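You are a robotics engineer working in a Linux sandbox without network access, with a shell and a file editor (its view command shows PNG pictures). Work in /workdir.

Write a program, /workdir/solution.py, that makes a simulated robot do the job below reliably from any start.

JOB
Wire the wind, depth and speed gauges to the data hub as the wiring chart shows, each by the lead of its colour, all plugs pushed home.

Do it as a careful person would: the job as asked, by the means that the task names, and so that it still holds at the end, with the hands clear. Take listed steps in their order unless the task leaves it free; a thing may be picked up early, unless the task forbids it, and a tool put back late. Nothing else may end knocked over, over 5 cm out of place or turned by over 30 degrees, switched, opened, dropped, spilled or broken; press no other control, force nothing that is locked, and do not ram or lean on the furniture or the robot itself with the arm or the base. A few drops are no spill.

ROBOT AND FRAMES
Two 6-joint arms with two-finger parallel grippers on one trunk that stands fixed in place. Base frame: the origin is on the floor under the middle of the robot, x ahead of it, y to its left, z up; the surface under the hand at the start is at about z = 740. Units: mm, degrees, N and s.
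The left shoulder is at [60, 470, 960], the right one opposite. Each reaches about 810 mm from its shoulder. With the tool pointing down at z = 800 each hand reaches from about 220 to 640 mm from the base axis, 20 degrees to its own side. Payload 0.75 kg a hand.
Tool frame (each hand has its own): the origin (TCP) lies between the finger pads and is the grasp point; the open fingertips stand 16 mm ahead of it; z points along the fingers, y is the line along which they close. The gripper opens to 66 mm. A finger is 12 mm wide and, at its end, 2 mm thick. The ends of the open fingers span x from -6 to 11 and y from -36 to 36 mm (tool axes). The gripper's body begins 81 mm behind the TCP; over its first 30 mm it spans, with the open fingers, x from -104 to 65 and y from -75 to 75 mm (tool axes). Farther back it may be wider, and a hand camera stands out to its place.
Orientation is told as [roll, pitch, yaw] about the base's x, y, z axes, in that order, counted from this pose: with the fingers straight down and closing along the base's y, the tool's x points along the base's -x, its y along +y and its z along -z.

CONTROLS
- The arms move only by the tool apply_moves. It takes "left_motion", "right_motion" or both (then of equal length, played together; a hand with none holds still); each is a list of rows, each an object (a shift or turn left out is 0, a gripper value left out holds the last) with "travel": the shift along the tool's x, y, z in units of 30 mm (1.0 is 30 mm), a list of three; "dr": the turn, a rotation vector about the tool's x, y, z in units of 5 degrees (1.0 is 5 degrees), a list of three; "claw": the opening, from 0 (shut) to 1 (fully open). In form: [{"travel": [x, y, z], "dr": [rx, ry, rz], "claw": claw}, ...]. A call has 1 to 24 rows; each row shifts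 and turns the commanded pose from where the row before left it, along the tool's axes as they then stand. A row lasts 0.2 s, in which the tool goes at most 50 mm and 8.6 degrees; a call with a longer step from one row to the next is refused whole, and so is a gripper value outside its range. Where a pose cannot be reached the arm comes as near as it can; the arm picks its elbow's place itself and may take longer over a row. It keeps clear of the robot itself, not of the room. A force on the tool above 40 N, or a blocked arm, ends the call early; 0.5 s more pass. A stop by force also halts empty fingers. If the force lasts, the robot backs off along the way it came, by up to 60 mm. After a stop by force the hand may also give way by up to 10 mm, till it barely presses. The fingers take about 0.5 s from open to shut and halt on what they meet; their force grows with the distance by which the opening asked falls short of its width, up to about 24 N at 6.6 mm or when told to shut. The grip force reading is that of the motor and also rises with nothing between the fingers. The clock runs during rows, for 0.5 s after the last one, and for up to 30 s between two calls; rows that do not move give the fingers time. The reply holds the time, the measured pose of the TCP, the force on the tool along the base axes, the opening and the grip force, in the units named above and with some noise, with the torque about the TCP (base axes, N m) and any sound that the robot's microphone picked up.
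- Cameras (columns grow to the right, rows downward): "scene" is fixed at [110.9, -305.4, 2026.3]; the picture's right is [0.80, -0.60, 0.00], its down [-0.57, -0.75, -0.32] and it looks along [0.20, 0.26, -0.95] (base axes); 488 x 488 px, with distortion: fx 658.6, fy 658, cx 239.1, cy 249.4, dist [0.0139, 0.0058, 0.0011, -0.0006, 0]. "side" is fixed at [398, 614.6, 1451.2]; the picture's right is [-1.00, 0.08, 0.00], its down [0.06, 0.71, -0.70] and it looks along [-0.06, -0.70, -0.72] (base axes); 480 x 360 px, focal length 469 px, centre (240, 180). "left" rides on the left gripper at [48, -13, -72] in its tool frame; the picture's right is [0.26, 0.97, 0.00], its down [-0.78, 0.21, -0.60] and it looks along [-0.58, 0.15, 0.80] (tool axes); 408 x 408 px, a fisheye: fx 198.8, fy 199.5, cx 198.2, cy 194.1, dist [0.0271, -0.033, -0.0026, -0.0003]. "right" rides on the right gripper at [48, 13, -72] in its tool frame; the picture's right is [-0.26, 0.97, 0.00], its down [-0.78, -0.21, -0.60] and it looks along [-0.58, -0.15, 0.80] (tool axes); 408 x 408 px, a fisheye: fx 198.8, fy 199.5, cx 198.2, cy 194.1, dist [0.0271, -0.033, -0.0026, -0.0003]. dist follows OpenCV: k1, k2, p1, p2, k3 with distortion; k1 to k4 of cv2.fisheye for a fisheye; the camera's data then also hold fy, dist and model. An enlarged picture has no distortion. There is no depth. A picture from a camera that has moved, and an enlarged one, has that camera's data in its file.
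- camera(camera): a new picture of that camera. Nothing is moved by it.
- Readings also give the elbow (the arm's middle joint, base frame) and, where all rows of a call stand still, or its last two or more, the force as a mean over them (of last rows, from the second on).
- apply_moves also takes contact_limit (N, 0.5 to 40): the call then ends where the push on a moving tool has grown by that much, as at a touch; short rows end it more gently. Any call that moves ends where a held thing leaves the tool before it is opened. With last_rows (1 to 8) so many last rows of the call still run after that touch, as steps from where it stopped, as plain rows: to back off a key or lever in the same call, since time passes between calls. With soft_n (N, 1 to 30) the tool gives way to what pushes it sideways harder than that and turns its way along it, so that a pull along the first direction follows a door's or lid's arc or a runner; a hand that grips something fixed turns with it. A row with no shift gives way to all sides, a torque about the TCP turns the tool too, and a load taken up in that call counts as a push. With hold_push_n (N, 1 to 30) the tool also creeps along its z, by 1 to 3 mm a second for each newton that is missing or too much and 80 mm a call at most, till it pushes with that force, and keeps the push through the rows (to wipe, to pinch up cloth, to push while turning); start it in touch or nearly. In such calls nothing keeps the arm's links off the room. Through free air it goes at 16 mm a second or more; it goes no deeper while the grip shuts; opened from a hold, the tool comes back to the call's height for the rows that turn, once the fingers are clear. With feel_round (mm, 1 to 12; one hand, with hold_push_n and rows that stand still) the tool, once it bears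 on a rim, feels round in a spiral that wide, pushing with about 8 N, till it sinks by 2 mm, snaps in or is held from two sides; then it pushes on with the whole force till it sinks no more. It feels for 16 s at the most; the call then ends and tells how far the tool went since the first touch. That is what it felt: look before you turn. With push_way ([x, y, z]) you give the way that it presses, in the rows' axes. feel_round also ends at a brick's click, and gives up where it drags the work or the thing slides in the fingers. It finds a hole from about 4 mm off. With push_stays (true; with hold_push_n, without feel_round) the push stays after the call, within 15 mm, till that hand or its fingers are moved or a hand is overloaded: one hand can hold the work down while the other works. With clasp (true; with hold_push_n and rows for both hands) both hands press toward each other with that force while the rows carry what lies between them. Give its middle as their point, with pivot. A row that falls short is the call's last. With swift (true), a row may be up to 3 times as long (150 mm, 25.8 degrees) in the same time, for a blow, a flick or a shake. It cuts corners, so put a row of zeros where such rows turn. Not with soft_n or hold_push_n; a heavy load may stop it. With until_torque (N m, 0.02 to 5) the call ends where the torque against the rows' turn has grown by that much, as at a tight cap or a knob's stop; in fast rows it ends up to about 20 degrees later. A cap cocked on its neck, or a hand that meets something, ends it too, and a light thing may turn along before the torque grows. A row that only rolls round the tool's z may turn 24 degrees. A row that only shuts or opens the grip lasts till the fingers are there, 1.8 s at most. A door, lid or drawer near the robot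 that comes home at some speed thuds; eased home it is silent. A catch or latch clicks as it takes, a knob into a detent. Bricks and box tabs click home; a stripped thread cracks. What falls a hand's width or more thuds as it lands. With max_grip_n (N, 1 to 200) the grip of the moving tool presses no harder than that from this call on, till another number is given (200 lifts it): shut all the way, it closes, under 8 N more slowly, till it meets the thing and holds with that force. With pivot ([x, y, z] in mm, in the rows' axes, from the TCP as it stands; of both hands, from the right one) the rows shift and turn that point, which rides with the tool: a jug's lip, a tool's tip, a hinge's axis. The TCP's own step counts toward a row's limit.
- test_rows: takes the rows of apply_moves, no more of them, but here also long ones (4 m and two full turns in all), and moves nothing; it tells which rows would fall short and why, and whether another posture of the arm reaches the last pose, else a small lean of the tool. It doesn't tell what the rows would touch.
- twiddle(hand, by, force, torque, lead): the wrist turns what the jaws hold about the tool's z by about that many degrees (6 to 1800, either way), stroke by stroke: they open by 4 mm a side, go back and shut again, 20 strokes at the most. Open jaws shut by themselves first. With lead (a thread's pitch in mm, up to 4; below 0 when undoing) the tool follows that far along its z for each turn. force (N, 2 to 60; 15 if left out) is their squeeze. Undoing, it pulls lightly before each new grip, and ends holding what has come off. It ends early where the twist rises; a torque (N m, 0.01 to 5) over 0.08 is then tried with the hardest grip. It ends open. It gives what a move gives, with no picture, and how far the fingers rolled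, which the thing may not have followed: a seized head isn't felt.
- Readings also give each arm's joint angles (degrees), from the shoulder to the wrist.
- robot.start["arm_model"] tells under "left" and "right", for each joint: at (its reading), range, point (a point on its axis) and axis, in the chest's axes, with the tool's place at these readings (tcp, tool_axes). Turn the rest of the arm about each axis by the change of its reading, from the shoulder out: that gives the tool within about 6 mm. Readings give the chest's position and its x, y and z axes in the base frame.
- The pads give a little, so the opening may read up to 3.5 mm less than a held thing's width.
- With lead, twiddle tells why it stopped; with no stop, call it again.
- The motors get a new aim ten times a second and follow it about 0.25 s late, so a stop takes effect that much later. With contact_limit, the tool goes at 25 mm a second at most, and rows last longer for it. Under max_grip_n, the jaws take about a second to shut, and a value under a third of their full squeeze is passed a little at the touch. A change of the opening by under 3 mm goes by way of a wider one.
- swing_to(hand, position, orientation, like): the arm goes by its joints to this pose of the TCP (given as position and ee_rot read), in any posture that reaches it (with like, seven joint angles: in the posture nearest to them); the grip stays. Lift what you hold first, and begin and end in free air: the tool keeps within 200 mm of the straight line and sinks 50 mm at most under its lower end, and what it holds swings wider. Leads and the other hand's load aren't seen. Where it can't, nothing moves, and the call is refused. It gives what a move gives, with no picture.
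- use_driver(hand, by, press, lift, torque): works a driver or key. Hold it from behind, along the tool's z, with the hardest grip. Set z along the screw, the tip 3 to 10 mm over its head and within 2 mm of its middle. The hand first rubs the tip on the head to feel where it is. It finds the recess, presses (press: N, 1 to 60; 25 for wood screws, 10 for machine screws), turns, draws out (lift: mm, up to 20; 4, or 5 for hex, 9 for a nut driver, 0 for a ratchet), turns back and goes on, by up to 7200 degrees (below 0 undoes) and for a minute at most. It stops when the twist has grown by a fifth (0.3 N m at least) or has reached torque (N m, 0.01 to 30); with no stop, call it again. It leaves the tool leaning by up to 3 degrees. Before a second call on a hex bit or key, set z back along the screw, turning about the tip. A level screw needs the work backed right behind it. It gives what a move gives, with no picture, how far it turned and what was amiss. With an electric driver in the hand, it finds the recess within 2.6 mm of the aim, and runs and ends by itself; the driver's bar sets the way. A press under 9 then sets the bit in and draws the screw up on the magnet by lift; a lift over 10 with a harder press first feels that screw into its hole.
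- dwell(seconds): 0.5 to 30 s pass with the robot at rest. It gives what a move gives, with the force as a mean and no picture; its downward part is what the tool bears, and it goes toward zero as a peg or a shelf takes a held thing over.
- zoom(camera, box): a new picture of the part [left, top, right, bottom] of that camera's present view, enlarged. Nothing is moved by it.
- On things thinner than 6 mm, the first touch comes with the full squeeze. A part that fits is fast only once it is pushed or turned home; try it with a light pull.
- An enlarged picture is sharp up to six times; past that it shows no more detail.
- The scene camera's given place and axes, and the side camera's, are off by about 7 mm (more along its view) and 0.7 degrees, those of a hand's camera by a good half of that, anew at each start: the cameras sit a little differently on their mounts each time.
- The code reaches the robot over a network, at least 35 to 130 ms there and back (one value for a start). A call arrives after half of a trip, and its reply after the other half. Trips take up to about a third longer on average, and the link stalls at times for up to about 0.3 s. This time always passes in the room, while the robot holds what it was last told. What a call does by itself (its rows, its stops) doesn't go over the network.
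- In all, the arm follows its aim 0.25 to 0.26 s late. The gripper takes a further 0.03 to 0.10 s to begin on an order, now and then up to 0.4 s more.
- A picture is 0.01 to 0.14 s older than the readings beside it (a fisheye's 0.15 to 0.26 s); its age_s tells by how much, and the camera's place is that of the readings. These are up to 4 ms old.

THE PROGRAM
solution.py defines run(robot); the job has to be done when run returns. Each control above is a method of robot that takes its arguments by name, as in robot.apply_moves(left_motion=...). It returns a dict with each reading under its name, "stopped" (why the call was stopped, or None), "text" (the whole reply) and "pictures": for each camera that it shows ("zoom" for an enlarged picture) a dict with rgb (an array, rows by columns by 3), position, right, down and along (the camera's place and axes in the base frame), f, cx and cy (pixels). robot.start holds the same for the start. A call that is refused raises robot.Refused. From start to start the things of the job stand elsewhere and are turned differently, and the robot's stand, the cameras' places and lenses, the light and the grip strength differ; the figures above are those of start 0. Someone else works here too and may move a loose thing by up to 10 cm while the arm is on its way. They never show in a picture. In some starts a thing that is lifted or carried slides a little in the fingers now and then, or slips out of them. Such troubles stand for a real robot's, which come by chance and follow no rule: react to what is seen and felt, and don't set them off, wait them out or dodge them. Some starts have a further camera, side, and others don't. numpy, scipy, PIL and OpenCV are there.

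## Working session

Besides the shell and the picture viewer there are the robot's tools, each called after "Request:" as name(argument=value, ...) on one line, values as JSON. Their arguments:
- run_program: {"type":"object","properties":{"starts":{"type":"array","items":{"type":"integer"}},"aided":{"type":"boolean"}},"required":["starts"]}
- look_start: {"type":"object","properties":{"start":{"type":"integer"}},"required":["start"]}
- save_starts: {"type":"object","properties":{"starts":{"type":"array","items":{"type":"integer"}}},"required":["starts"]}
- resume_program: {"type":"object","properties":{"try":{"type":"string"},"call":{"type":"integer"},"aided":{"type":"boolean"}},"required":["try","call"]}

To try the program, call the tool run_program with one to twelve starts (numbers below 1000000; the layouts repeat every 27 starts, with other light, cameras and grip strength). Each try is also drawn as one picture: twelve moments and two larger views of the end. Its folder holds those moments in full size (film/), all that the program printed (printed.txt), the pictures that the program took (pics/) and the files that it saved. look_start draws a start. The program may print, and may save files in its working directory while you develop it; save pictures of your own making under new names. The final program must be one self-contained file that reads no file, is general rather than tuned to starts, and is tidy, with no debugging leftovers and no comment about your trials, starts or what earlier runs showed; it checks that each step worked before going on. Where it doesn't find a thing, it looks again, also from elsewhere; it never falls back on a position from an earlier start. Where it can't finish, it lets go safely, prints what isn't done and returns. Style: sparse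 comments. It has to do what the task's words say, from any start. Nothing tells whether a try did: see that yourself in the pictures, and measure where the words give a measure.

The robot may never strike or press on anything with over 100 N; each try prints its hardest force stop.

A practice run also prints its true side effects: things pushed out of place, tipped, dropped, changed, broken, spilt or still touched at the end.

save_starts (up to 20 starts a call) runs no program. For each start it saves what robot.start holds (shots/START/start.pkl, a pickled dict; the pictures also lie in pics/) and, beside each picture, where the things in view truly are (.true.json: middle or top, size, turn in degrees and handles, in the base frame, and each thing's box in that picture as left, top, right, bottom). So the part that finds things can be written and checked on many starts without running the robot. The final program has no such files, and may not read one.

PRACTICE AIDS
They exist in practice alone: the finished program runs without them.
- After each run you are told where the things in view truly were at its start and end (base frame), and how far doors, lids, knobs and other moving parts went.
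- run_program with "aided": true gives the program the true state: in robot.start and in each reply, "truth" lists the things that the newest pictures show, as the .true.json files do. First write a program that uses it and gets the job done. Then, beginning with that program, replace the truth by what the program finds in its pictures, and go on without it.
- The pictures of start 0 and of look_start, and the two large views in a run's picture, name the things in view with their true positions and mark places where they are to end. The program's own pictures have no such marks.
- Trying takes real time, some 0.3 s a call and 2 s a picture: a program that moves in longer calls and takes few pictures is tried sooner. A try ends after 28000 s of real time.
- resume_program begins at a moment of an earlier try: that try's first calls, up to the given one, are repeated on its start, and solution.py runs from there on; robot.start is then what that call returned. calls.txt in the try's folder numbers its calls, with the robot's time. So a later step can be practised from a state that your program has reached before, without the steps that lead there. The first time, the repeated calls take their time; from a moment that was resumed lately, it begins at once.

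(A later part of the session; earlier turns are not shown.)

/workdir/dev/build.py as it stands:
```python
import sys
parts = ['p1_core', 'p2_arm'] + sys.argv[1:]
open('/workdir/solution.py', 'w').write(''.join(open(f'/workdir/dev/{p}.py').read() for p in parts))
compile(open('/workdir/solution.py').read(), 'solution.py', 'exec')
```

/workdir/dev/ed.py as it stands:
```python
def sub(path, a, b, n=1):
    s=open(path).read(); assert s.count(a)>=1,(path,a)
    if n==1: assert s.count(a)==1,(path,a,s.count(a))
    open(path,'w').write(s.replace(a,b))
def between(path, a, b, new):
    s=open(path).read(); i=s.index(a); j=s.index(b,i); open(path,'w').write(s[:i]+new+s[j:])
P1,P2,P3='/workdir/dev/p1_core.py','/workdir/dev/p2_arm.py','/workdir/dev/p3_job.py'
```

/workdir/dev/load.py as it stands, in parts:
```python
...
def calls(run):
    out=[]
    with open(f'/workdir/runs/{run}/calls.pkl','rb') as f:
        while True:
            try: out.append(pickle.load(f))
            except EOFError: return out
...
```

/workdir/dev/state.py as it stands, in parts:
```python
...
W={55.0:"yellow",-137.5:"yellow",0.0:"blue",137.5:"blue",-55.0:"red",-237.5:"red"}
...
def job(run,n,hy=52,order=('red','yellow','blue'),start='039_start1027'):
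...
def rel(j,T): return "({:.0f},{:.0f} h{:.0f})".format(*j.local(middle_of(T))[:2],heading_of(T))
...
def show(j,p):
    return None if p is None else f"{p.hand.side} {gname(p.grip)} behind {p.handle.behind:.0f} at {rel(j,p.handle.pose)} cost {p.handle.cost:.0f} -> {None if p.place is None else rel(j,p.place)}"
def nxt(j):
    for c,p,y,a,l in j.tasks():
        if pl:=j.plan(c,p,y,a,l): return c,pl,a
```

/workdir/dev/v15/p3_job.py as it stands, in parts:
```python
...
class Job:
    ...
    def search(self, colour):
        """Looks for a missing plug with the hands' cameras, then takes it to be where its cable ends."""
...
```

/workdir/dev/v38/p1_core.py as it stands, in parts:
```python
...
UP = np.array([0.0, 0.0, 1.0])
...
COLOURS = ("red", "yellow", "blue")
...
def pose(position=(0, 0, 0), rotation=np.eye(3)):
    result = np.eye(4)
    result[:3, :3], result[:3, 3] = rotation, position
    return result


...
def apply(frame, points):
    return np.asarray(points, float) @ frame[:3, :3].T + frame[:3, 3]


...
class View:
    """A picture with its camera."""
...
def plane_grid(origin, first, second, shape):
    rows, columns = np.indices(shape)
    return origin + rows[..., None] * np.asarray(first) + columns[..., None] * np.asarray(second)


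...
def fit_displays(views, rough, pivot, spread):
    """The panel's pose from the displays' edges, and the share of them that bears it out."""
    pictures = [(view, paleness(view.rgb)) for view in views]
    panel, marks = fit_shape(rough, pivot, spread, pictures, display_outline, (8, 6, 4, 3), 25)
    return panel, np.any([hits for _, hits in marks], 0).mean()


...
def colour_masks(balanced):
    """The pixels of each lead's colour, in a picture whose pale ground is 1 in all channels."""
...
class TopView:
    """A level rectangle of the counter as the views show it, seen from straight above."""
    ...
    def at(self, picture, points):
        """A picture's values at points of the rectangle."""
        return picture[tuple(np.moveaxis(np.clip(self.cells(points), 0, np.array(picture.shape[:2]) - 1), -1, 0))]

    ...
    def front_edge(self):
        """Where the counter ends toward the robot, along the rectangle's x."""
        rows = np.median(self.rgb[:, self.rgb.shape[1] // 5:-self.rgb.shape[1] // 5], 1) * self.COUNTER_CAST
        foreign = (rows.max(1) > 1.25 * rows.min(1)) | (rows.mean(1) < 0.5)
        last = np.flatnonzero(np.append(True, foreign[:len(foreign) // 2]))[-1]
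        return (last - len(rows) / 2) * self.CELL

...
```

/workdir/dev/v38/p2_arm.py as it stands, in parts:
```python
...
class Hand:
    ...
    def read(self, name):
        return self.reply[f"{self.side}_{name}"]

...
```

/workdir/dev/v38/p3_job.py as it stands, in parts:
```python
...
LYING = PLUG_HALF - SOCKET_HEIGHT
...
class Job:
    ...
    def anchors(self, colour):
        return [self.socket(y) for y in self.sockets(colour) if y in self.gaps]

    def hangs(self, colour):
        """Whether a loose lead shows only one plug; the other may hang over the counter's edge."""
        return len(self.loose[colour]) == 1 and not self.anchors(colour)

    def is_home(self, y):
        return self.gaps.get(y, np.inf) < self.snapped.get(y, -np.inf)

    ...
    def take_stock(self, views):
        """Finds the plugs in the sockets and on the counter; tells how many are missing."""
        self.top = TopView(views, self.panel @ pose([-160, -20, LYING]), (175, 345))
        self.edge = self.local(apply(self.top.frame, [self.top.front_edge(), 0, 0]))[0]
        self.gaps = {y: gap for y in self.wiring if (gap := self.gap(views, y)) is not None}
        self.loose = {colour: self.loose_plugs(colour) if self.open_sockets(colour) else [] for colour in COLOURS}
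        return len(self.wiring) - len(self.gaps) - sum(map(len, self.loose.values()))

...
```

View /workdir/tmp/s.png

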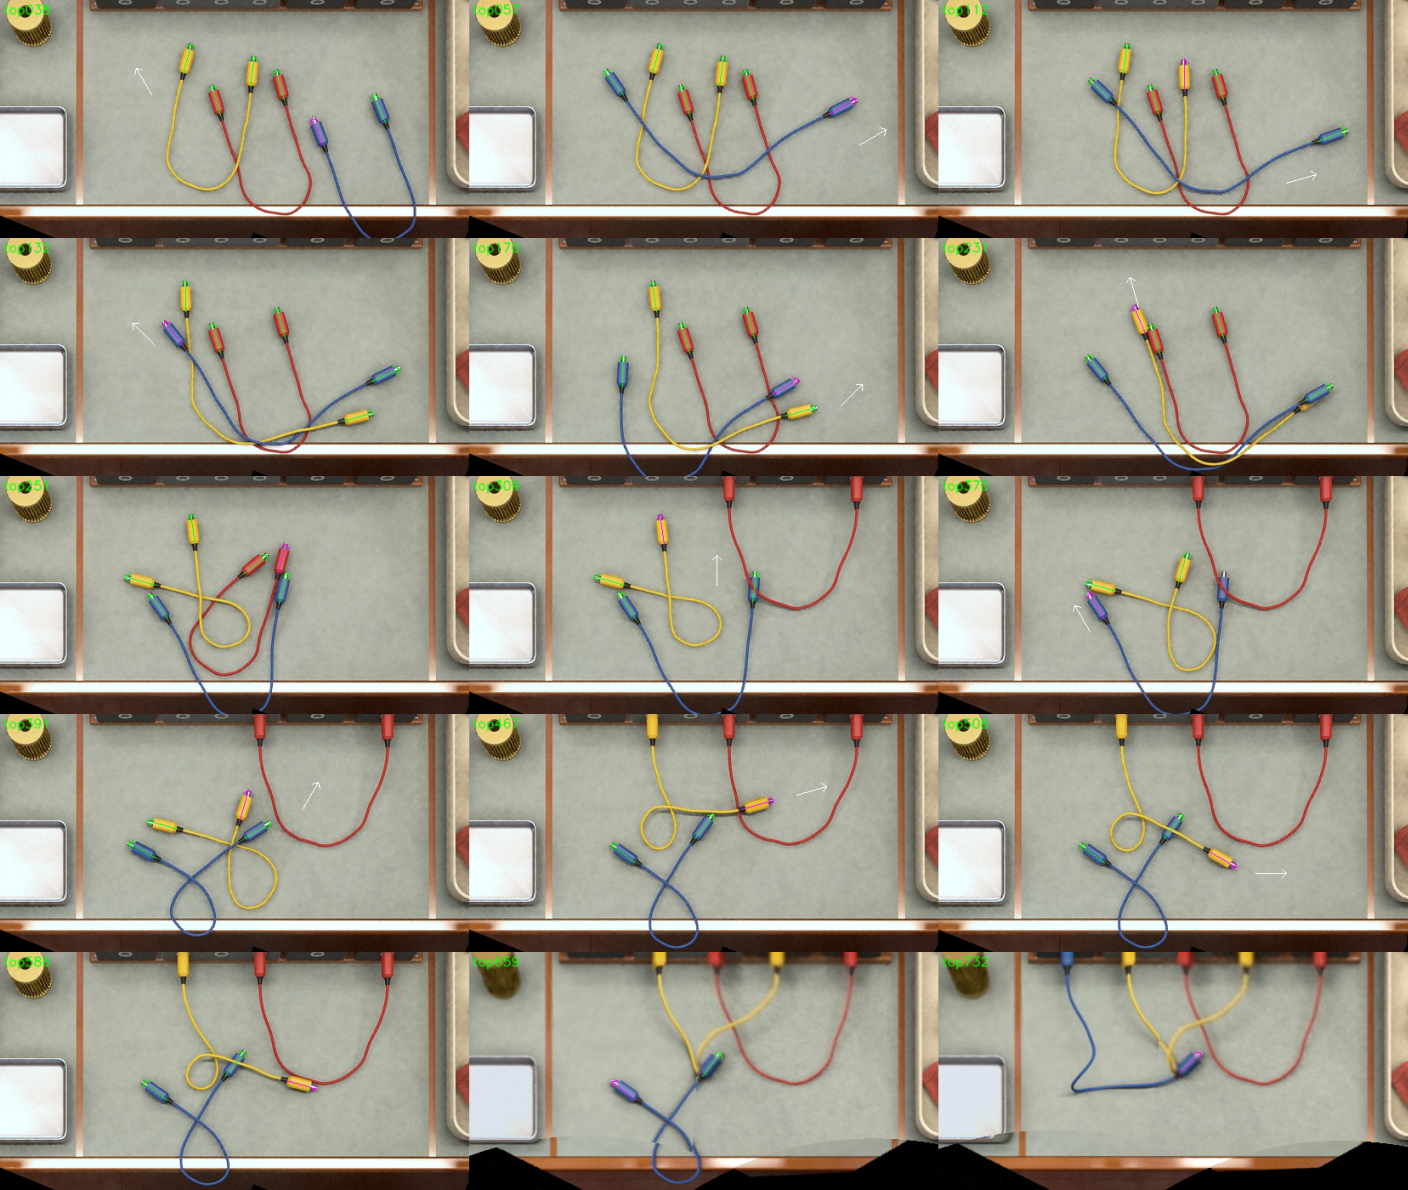

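```bash
cd /workdir && sed -n '/^class TopView/,/^def /p' dev/p1_core.py; grep -n "def plane_grid" -A6 dev/p1_core.py; cat dev/replay.py; grep -l HOIST runs/0*/log.txt
```

```text
class TopView:
    """A level rectangle of the counter as the views show it, seen from straight above."""
    CELL = 1.25
    COUNTER_CAST = np.array([1.0, 0.98, 1.06])

    def __init__(self, views, frame, half):
        self.views, self.frame, self.half = views, frame, half
        shape = tuple(int(2 * h / self.CELL) for h in half)
        self.grid = apply(frame, plane_grid([-half[0], -half[1], 0], [self.CELL, 0, 0], [0, self.CELL, 0], shape))
        self.eyes = np.array([view.eye for view in views])
        pictures, seen = map(np.array, zip(*(view.sample(self.grid) for view in views)))
        if not seen.any(axis=(1, 2)).all():
            raise Trouble("the counter isn't in the picture")
        self.source = np.argmax([unit(self.grid - view.eye) @ view.frame[:3, 2] for view in views] + seen, 0)
        self.whites = [white_of(picture[part]) * self.COUNTER_CAST for picture, part in zip(pictures, seen)]
        self.rgb = np.choose(self.source[..., None], [picture / white for picture, white in zip(pictures, self.whites)])
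        self.masks = colour_masks(self.rgb)
        self.dark = np.float32(np.clip(2.2 - 4.0 * self.rgb.max(2), 0, 1) * seen.any(0))

    def cells(self, points):
        return np.round((points - self.grid[0, 0]) @ self.frame[:3, :2] / self.CELL).astype(np.int32)

    def at(self, picture, points):
        """A picture's values at points of the rectangle."""
        return picture[tuple(np.moveaxis(np.clip(self.cells(points), 0, np.array(picture.shape[:2]) - 1), -1, 0))]

    def beneath(self, point):
        """Where a point above the rectangle shows in it."""
        eye = self.eyes[self.at(self.source, point)]
        return eye + (point - eye) * (self.frame[2, 3] - eye[2]) / (point[2] - eye[2])

    def others(self, colour):
        return np.any([mask for name, mask in self.masks.items() if name != colour], 0)

    def front_edge(self):
        """Where the counter ends toward the robot, along the rectangle's x."""
        rows = np.median(self.rgb[:, self.rgb.shape[1] // 5:-self.rgb.shape[1] // 5], 1) * self.COUNTER_CAST
        foreign = (rows.max(1) > 1.25 * rows.min(1)) | (rows.mean(1) < 0.5)
        last = np.flatnonzero(np.append(True, foreign[:len(foreign) // 2]))[-1]
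        return (last - len(rows) / 2) * self.CELL

    def follow(self, colour, plug):
        """Poses along a plug's cable, as far as it shows, each heading back toward the plug."""
        own = cv2.GaussianBlur(np.float32(self.masks[colour]), (0, 0), 1.0)
        shown = own + 0.3 * self.others(colour)
        ahead = np.outer([-3, -6, -9, -12, -16], [1, 0, 0])
        bends = np.arange(-48, 49, 6)
        here = level_pose(self.beneath(apply(plug, SLEEVE_END)), heading_of(plug))
        path = []
        while len(path) * CABLE_STEP < CABLE_LENGTH:
            options = [here @ level_pose([0, 0, 0], bend) for bend in bends]
            scores = [self.at(shown, apply(option, ahead)).mean() for option in options] - 0.002 * np.abs(bends)
            if scores.max() < 0.08:
                break
            here = options[scores.argmax()] @ pose([-CABLE_STEP, 0, 0])
            path.append(here)
        while path and self.at(own, path[-1][:3, 3]) < 0.2:
            path.pop()
        return path

    def stamp(self, corners, heading, eye):
        """The outline of a part of a plug, as an eye sees it in its share of the rectangle."""
        share = self.grid[::8, ::8][self.source[::8, ::8] == eye]
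        sight = (share.mean(0) - self.eyes[eye]) @ self.frame[:3, :3]
        points = (corners - PLUG_MIDDLE) @ turn([0, 0, heading]).T
        flat = (points[:, :2] - points[:, 2:] * sight[:2] / sight[2])[:, ::-1] / self.CELL + 32
        picture = np.zeros((65, 65), np.uint8)
        cv2.fillConvexPoly(picture, cv2.convexHull((flat * 16).astype(np.int32)), 1, shift=4)
        return np.float32(picture)

    def likeness(self, mask, heading, eye):
        """How much each place looks like a plug with this heading: body, black sleeve and cable."""
        sleeve, body, cable = (self.stamp(corners, heading, eye) for corners in
                               (SLEEVE * [1, 0.7, 0.7], BODY, cube([-51, 0, -1], [3, 1, 1])))
        rim = cv2.dilate(body, np.ones((9, 9))) - cv2.dilate(body, np.ones((3, 3)))
        body = np.float32(body > sleeve)
        shape = cv2.filter2D(mask, -1, body / body.sum() - rim / rim.sum(), borderType=cv2.BORDER_REPLICATE)
        tail = cv2.filter2D(self.dark * (1 - mask), -1, sleeve / sleeve.sum())
        lead = cv2.filter2D(cv2.dilate(mask, np.ones((5, 5))), -1, cable / cable.sum())
        return shape * (0.6 + 0.25 * tail + 0.15 * lead) * (self.source == eye)

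    def plugs(self, colour):
        """Plugs of a colour as (score, pose), the best first."""
        mask = np.float32(self.masks[colour])
        headings = np.arange(0, 360, 7.5)
        scores = [sum(self.likeness(mask, heading, eye) for eye in np.unique(self.source[::8, ::8]))
                  for heading in headings]
        best, way = np.max(scores, 0), np.argmax(scores, 0)
        found = []
        while best.max() > 0.35 and len(found) < 8:
            at = np.unravel_index(best.argmax(), best.shape)
            plug = level_pose(self.grid[at], heading_of(self.frame) + headings[way[at]]) @ pose(-PLUG_MIDDLE)
            found.append((float(best[at]), plug))
            offset = np.abs(apply(inv(plug), self.grid) - PLUG_MIDDLE)
            best[(offset[..., 0] < 30) & (offset[..., 1] < 13)] = 0
        return found


# ---------------------------------------------------------------- the chart

def patch(view, frame, half, cell=0.5):
170:def plane_grid(origin, first, second, shape):
171-    rows, columns = np.indices(shape)
172-    return origin + rows[..., None] * np.asarray(first) + columns[..., None] * np.asarray(second)
173-
174-
175-def cube(middle, half):
176-    return np.asarray(middle) + (np.indices((2, 2, 2)).reshape(3, -1).T * 2 - 1) * half
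"""python3 dev/replay.py RUN : runs solution.py against the recorded replies of a run (in tmp/rp)."""
import sys,os,pickle,shutil
sys.path.insert(0,'/workdir/dev')
from load import calls
import numpy as np
run=sys.argv[1]; C=calls(run); n=run.split('start')[1]
def flat(kw):
    out=[]
    for k in sorted(kw):
        v=kw[k]
        if k.endswith('motion'): out+= [x for r in v for x in r.get('travel',[])+r.get('dr',[])]
        elif k=='box': out+=v
    return np.array(out,float)
class R:
    class Refused(Exception): pass
    def __init__(s):
        p=f'/workdir/runs/{run}/start.pkl'
        s.start=pickle.load(open(p if os.path.exists(p) else f'/workdir/shots/{n}/start.pkl','rb')); s.k=0
    def __getattr__(s,name):
        def call(**kw):
            for k in range(s.k,len(C)):
                nm,k2,r=C[k]
                if nm==name and sorted(k2)==sorted(kw) and k2.get('camera')==kw.get('camera'):
                    a,b=flat(kw),flat(k2)
                    if a.shape==b.shape and (not len(a) or np.abs(a-b).max()<(3 if name=='zoom' else 0.1)):
                        s.k=k+1; return r
            print('replay ends at',s.k,name); sys.exit()
        return call
d=f'/workdir/tmp/rp/{run}'; shutil.rmtree(d,ignore_errors=True); os.makedirs(d); os.chdir(d)
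ns={'__name__':'sol'}; exec(open('/workdir/solution.py').read(),ns); ns['run'](R())
runs/038_start1012/log.txt
runs/047_start1099/log.txt
runs/048_start1118/log.txt
```

```bash
cd /workdir && cat > tmp/e.py <<'E'
exec(open('/workdir/dev/state.py').read())
import re,os
ims=[];labs=[]
for f in sorted(glob.glob('runs/0[234]*/log.txt')):
    if int(f.split('/')[1][:3])<28: continue
    for l in open(f):
        m=re.match(r'\[ *(\d+).*take_stock (.*)gaps (\{.*\})',l)
        if not m: continue
        gaps=eval(m[3])
        for c in COLOURS:
            s=re.search(c[0]+r':((?:\(-?\d+,-?\d+ h-?\d+\))+)',m[2])
            if s and s[1].count('(')==1 and not any(W[y]==c for y in gaps):
                p=f[:-7]+f'dbg/top{int(m[1]):03d}.png'
                if not os.path.exists(p): continue
                im=cv2.imread(p); rgb=im[::-1,::-1,::-1]/180.
                if rgb.shape[:2]!=(280,552): continue
                t=TopView.__new__(TopView); t.rgb=rgb; e=t.front_edge(); k=int(e/1.25+140)
                mask=colour_masks(rgb)[c][:,40:]
                cnt=[int(np.count_nonzero(np.diff(np.int8(mask[k+d]))==1)) for d in range(2,20,2)]
                print(f[5:18],m[1],c,s[1],round(e-160),cnt)
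                ims.append(im[140:]); labs.append(f"{f[5:18]} {m[1]} {c} {np.median(cnt):.0f}")
sys.path.insert(0,'dev'); from sheet import sheet
print(len(ims)); pickle.dump((ims,labs),open('tmp/e.pkl','wb'))
E
python3 tmp/e.py | head -90
```

```text
029_start117/ 165 yellow (-124,139 h-24) -286 [2, 2, 2, 2, 2, 2, 2, 2, 2]
029_start117/ 293 blue (-89,-266 h6) -286 [2, 2, 2, 2, 2, 2, 2, 2, 2]
029_start117/ 315 yellow (-83,-110 h-39) -285 [0, 0, 0, 0, 0, 0, 0, 0, 1]
029_start117/ 315 blue (-90,-269 h-1) -285 [2, 2, 2, 2, 2, 2, 2, 2, 2]
030_start9/lo 167 blue (-121,-292 h-15) -285 [2, 2, 2, 2, 2, 2, 2, 2, 2]
030_start9/lo 230 blue (-121,-292 h-15) -285 [2, 2, 2, 2, 2, 2, 2, 2, 2]
032_start8/lo 167 blue (-194,-256 h-15) -281 [2, 2, 2, 2, 2, 2, 1, 1, 1]
032_start8/lo 189 blue (-194,-258 h-15) -286 [2, 2, 2, 2, 2, 2, 2, 2, 2]
032_start8/lo 211 blue (-195,-258 h-15) -281 [2, 2, 2, 2, 2, 2, 1, 1, 1]
032_start8/lo 211 blue (-194,-256 h-15) -281 [2, 2, 2, 2, 2, 2, 1, 1, 1]
033_start220/ 513 blue (-240,-52 h61) -286 [1, 1, 2, 2, 2, 2, 2, 2, 2]
033_start220/ 535 blue (-243,-53 h68) -286 [1, 1, 2, 2, 2, 2, 2, 2, 2]
033_start220/ 535 blue (-240,-52 h61) -286 [1, 1, 2, 2, 2, 2, 2, 2, 2]
035_start1008 167 blue (-89,-268 h-1) -284 [2, 2, 2, 2, 2, 2, 2, 2, 2]
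035_start1010 56 blue (-150,-235 h22) -284 [2, 2, 2, 2, 2, 2, 2, 2, 2]
035_start1010 95 blue (-148,-236 h-0) -284 [2, 2, 2, 2, 2, 2, 2, 2, 2]
035_start1010 134 blue (-146,-235 h-8) -284 [2, 2, 2, 2, 2, 2, 2, 2, 2]
035_start1010 173 blue (-146,-236 h-8) -284 [2, 2, 2, 2, 2, 2, 2, 2, 2]
035_start1010 212 blue (-146,-236 h-8) -284 [2, 2, 2, 2, 2, 2, 2, 2, 2]
035_start1010 253 blue (-146,-236 h-8) -284 [2, 2, 2, 2, 2, 2, 2, 2, 2]
036_start1012 78 blue (-221,150 h45) -282 [1, 1, 1, 1, 1, 1, 1, 1, 1]
036_start1012 100 blue (-222,150 h45) -286 [1, 1, 1, 1, 1, 1, 1, 1, 1]
036_start1012 122 blue (-222,150 h45) -282 [1, 1, 1, 1, 1, 1, 1, 1, 1]
036_start1012 122 blue (-221,150 h45) -282 [1, 1, 1, 1, 1, 1, 1, 1, 1]
037_start1012 36 blue (-221,150 h45) -282 [1, 1, 1, 1, 1, 1, 1, 1, 1]
037_start1012 58 blue (-222,150 h45) -286 [1, 1, 1, 1, 1, 1, 1, 1, 1]
037_start1012 80 blue (-222,151 h45) -282 [1, 1, 1, 1, 1, 1, 1, 1, 1]
037_start1012 80 blue (-221,150 h45) -282 [1, 1, 1, 1, 1, 1, 1, 1, 1]
038_start1012 36 blue (-221,150 h45) -282 [1, 1, 1, 1, 1, 1, 1, 1, 1]
038_start1012 58 blue (-224,151 h45) -286 [1, 1, 1, 1, 1, 1, 1, 1, 1]
038_start1012 80 blue (-224,151 h45) -282 [1, 1, 1, 1, 1, 1, 1, 1, 1]
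038_start1012 80 blue (-221,150 h45) -282 [1, 1, 1, 1, 1, 1, 1, 1, 1]
039_start1030 123 blue (-189,-268 h1) -284 [2, 2, 2, 2, 2, 2, 2, 2, 2]
039_start1030 145 blue (-189,-268 h1) -286 [2, 2, 2, 2, 2, 2, 2, 2, 2]
039_start1032 90 blue (-196,-266 h0) -284 [2, 2, 2, 2, 2, 2, 2, 2, 2]
039_start1032 140 blue (-196,-266 h0) -284 [2, 2, 2, 2, 2, 2, 2, 2, 2]
046_start1086 90 blue (-192,-265 h1) -284 [2, 2, 2, 2, 2, 2, 2, 2, 2]
046_start1086 141 blue (-192,-265 h1) -284 [2, 2, 2, 2, 2, 2, 2, 2, 2]
047_start1099 76 blue (-110,171 h37) -285 [0, 0, 1, 2, 2, 2, 2, 2, 2]
047_start1099 98 blue (-110,171 h37) -286 [0, 0, 1, 2, 2, 2, 2, 2, 2]
047_start1099 120 blue (-110,171 h37) -285 [0, 0, 1, 2, 2, 2, 2, 2, 2]
047_start1099 120 blue (-110,171 h37) -285 [0, 0, 1, 2, 2, 2, 2, 2, 2]
048_start1103 282 blue (-192,-264 h-29) -281 [2, 2, 2, 2, 2, 2, 2, 2, 2]
048_start1118 187 yellow (-110,28 h22) -286 [2, 2, 2, 2, 2, 2, 2, 3, 2]
048_start1118 209 yellow (-109,28 h22) -286 [2, 2, 2, 2, 2, 2, 2, 2, 2]
048_start1118 231 yellow (-110,26 h22) -286 [2, 2, 2, 2, 2, 2, 2, 3, 2]
048_start1118 231 yellow (-110,28 h22) -286 [2, 2, 2, 2, 2, 2, 2, 3, 2]
048_start1118 326 blue (-181,89 h30) -286 [2, 2, 2, 2, 2, 2, 2, 2, 2]
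048_start1118 370 blue (-181,89 h30) -286 [2, 2, 2, 2, 2, 2, 2, 2, 2]
048_start1118 370 blue (-181,89 h30) -286 [2, 2, 2, 2, 2, 2, 2, 2, 2]
048_start1118 615 blue (-191,91 h52) -286 [2, 2, 2, 2, 2, 2, 2, 2, 2]
51
```

```bash
cd /workdir && python3 - <<'E'
import sys; sys.path.insert(0,'dev')
from ed import *
between(P3,'    def hangs(self, colour):','    def is_home(self, y):','''    def hangs(self, colour):
        """Whether a loose lead shows only one plug, and goes over the counter's edge without coming back."""
        lines = apply(self.panel, plane_grid([self.edge + 3, -320, LYING], [2.5, 0, 0], [0, 1, 0], (9, 640)))
        crossings = np.count_nonzero(np.diff(np.int8(self.top.at(self.top.masks[colour], lines))) > 0, axis=1)
        return len(self.loose[colour]) == 1 and not self.anchors(colour) and np.median(crossings) % 2 == 1

''')
E
cat > tmp/f.py <<'E'
exec(open('/workdir/dev/state.py').read())
import os
def dj(run,n,hy):
    sys.path.insert(0,'/workdir/dev'); from load import calls
    C=calls(run); ds=[C[k][2]['pictures']['zoom'] for k in (n-2,n-1)]
    j=job('045_start1053',216); views=[View(d) for d in ds]; rough=pose([525,hy,782])
    best=max((fit_displays(views,rough@pose([dx,dy,0]),rough@pose([40,-50,50]),[10,10,12,.01,.01,3]) for dx in(-14,0,14) for dy in(-14,0,14)),key=lambda r:r[1])
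    j.camera_shift=pose((782-best[0][2,3])*UP); j.panel=j.camera_shift@best[0]; j.snapped={}
    j.take_stock([View(d,j.camera_shift) for d in ds]); j.snapped={y:9 for y in j.gaps}
    return j
for run,n,hy in (('038_start1012',36,102),('048_start1118',187,52),('048_start1118',326,52),('047_start1099',76,52)):
    j=dj(run,n,hy); print(run,n,{c:[rel(j,p) for p in ps] for c,ps in j.loose.items()},[c for c in COLOURS if j.hangs(c)])
    r=nxt(j); print('   ',r[0],show(j,r[1]),r[2])
E
python3 tmp/f.py
```

```text
038_start1012 36 {'red': ['(-190,-10 h-22)', '(-149,-1 h-15)'], 'yellow': ['(-110,170 h23)', '(-64,86 h30)'], 'blue': ['(-221,150 h45)']} ['blue']
    blue left p15 behind 0 at (-221,150 h45) cost 20 -> (-210,185 h60) True
048_start1118 187 {'red': ['(-115,-90 h15)', '(-139,4 h15)'], 'yellow': ['(-110,27 h22)'], 'blue': ['(-180,89 h37)', '(-216,-230 h-60)']} []
    red right p25 behind 0 at (-115,-90 h15) cost 0 -> None False
048_start1118 326 {'red': [], 'yellow': ['(-150,81 h75)', '(-124,-35 h-15)'], 'blue': ['(-181,89 h30)']} []
    yellow right p25 behind 0 at (-124,-35 h-15) cost 0 -> None False
047_start1099 76 {'red': ['(-81,-10 h14)', '(-69,-174 h-8)'], 'yellow': ['(-56,31 h7)', '(-69,126 h7)'], 'blue': ['(-110,171 h37)']} []
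    red right p25 behind 0 at (-69,-174 h-8) cost 0 -> None False
```

```bash
cd /workdir && mkdir -p dev/v39 && cp dev/p[123]_*.py dev/v39/ && python3 dev/build.py p3_job && python3 -m py_compile solution.py && awk 'length>120' solution.py | wc -l; wc -l solution.py; python3 -m pyflakes solution.py 2>&1 | head; cp solution.py dev/final_c.py; diff dev/final_b.py solution.py
```

```text
0
1633 solution.py
python3.13: No module named pyflakes
917c917
< def grip_pose(pitch, heading=0.0):
---
> def grip_pose(pitch, heading=0.0, lean=0.0):
919c919,920
<     return tool_pose([GRIP_X, 0, 1 - PLUG_HALF], heading, pitch) @ pose(-FINGERTIP)
---
>     tips = tool_pose([GRIP_X, 0, 1 - PLUG_HALF + abs(lean) / 8], heading, pitch)
>     return pose(rotation=turn([lean, 0, 0])) @ tips @ pose(-FINGERTIP)
929c930,931
< MOVING_GRIPS = (grip_pose(15), grip_pose(0), grip_pose(25), grip_pose(0, 180), grip_pose(20, 180), grip_pose(-12))
---
> MOVING_GRIPS = [grip_pose(*way) for way in ((15, 0), (0, 0), (8, 0), (25, 0), (0, 180), (20, 180), (-12, 0))]
> LEANING_GRIPS = [grip_pose(pitch, heading, lean) for heading in (0, 180) for pitch in (12, 0) for lean in (-15, 15)]
932a935
> FINGER_CORNERS = np.array([[4, side * y, z] for side in (-1, 1) for y, z in ((17, 15), (36, -33))], float)
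935c938
< FREE_WIDTH = (-320.0, 235.0)  # of the counter before the panel, in the panel's frame
---
> FREE_WIDTH = (-326.0, 235.0)  # of the counter before the panel, in the panel's frame
1002,1003c1005,1008
<         """Whether a loose lead shows only one plug; the other may hang over the counter's edge."""
<         return len(self.loose[colour]) == 1 and not self.anchors(colour)
---
>         """Whether a loose lead shows only one plug, and goes over the counter's edge without coming back."""
>         lines = apply(self.panel, plane_grid([self.edge + 3, -320, LYING], [2.5, 0, 0], [0, 1, 0], (9, 640)))
>         crossings = np.count_nonzero(np.diff(np.int8(self.top.at(self.top.masks[colour], lines))) > 0, axis=1)
>         return len(self.loose[colour]) == 1 and not self.anchors(colour) and np.median(crossings) % 2 == 1
1131c1136
<         """Whether a hand can stand and hover there, clear of the panel and above what stands beside it."""
---
>         """Whether a hand can stand and hover there, clear of the panel and of what stands beside it."""
1135c1140,1142
<         return bool(np.all(z > needed)) and hand.near(raised(tool, 55), margin - 10) and hand.ease(tool) > margin
---
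>         x, y, _ = apply(inv(self.panel) @ tool, FINGER_CORNERS).T
>         room = min(np.min(z - needed), -8 - x.max(), y.min() - FREE_WIDTH[0], FREE_WIDTH[1] + 40 - y.max())
>         return room > margin and hand.near(raised(tool, 55), margin - 10) and hand.ease(tool) > margin
1155a1163,1169
>     def givers(self, hands, handle, margin):
>         """The hands and grips that can take up a handle, as (cost, hand, grip), the best first."""
>         grips = MOVING_GRIPS + ([] if handle.behind else LEANING_GRIPS)
>         options = [(rank + (0 if self.fits(hand, handle.pose @ grip, margin) else 25), hand, grip)
>                    for (rank, grip), hand in product(enumerate(grips), hands) if self.fits(hand, handle.pose @ grip)]
>         return sorted(options, key=lambda option: option[0])
> 
1191c1205
<         """The order of the leads: few plugs in the way, and the long ways last."""
---
>         """The order of the leads: few plugs in the way, little to and fro along the panel, and the long ways last."""
1193,1194c1207,1213
<         return min(permutations(sorted(ways)), key=lambda order: 250 * len(self.in_the_way(order))
<                    - sum(rank * ways[colour] for rank, colour in enumerate(order)))
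---
> 
>         def cost(order):
>             to_and_fro = np.abs(np.diff([np.mean(self.sockets(colour)) for colour in order])).sum()
>             waiting = sum(rank * ways[colour] for rank, colour in enumerate(order))
>             return 250 * len(self.in_the_way(order)) + 3 * to_and_fro - waiting
> 
>         return min(permutations(sorted(ways)), key=cost)
1289,1290c1308,1309
<             for hand, grip in givers if cost < best[0] else []:
<                 if (hand.near(raised(goal @ grip, 65), 0) and self.fits(hand, goal @ grip, 1)
---
>             for extra, hand, grip in givers:
>                 if (cost + extra < best[0] and hand.near(raised(goal @ grip, 65), 0) and self.fits(hand, goal @ grip, 1)
1292,1293c1311
<                     best = (cost, Plan(hand, handle, grip, goal))
<                     break
---
>                     best = (cost + extra, Plan(hand, handle, grip, goal))
1304c1322
<                 if hand in hands and self.fits(hand, plug @ grip):
---
>                 if hand in hands and self.fits(hand, plug @ grip, 2 * failed.count(hand)):
1306c1324
<             givers = [(hand, grip) for grip in MOVING_GRIPS for hand in hands if self.fits(hand, handle.pose @ grip)]
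---
>             givers = self.givers(hands, handle, 3 + 2 * len(failed))
1546d1563
<         self.clearings += aside
1549,1552c1566
<         elif place is not None:
<             self.rests[colour] += [] if aside else [place]
<             self.attempt(hand, lambda: self.put_down(hand, colour, place))
<         else:
---
>         elif place is None:
1553a1568,1573
>         elif not self.attempt(hand, lambda: self.put_down(hand, colour, place)):
>             self.misses.append((hand, handle.pose))
>         elif aside:
>             self.clearings += 1
>         else:
>             self.rests[colour].append(place)
```

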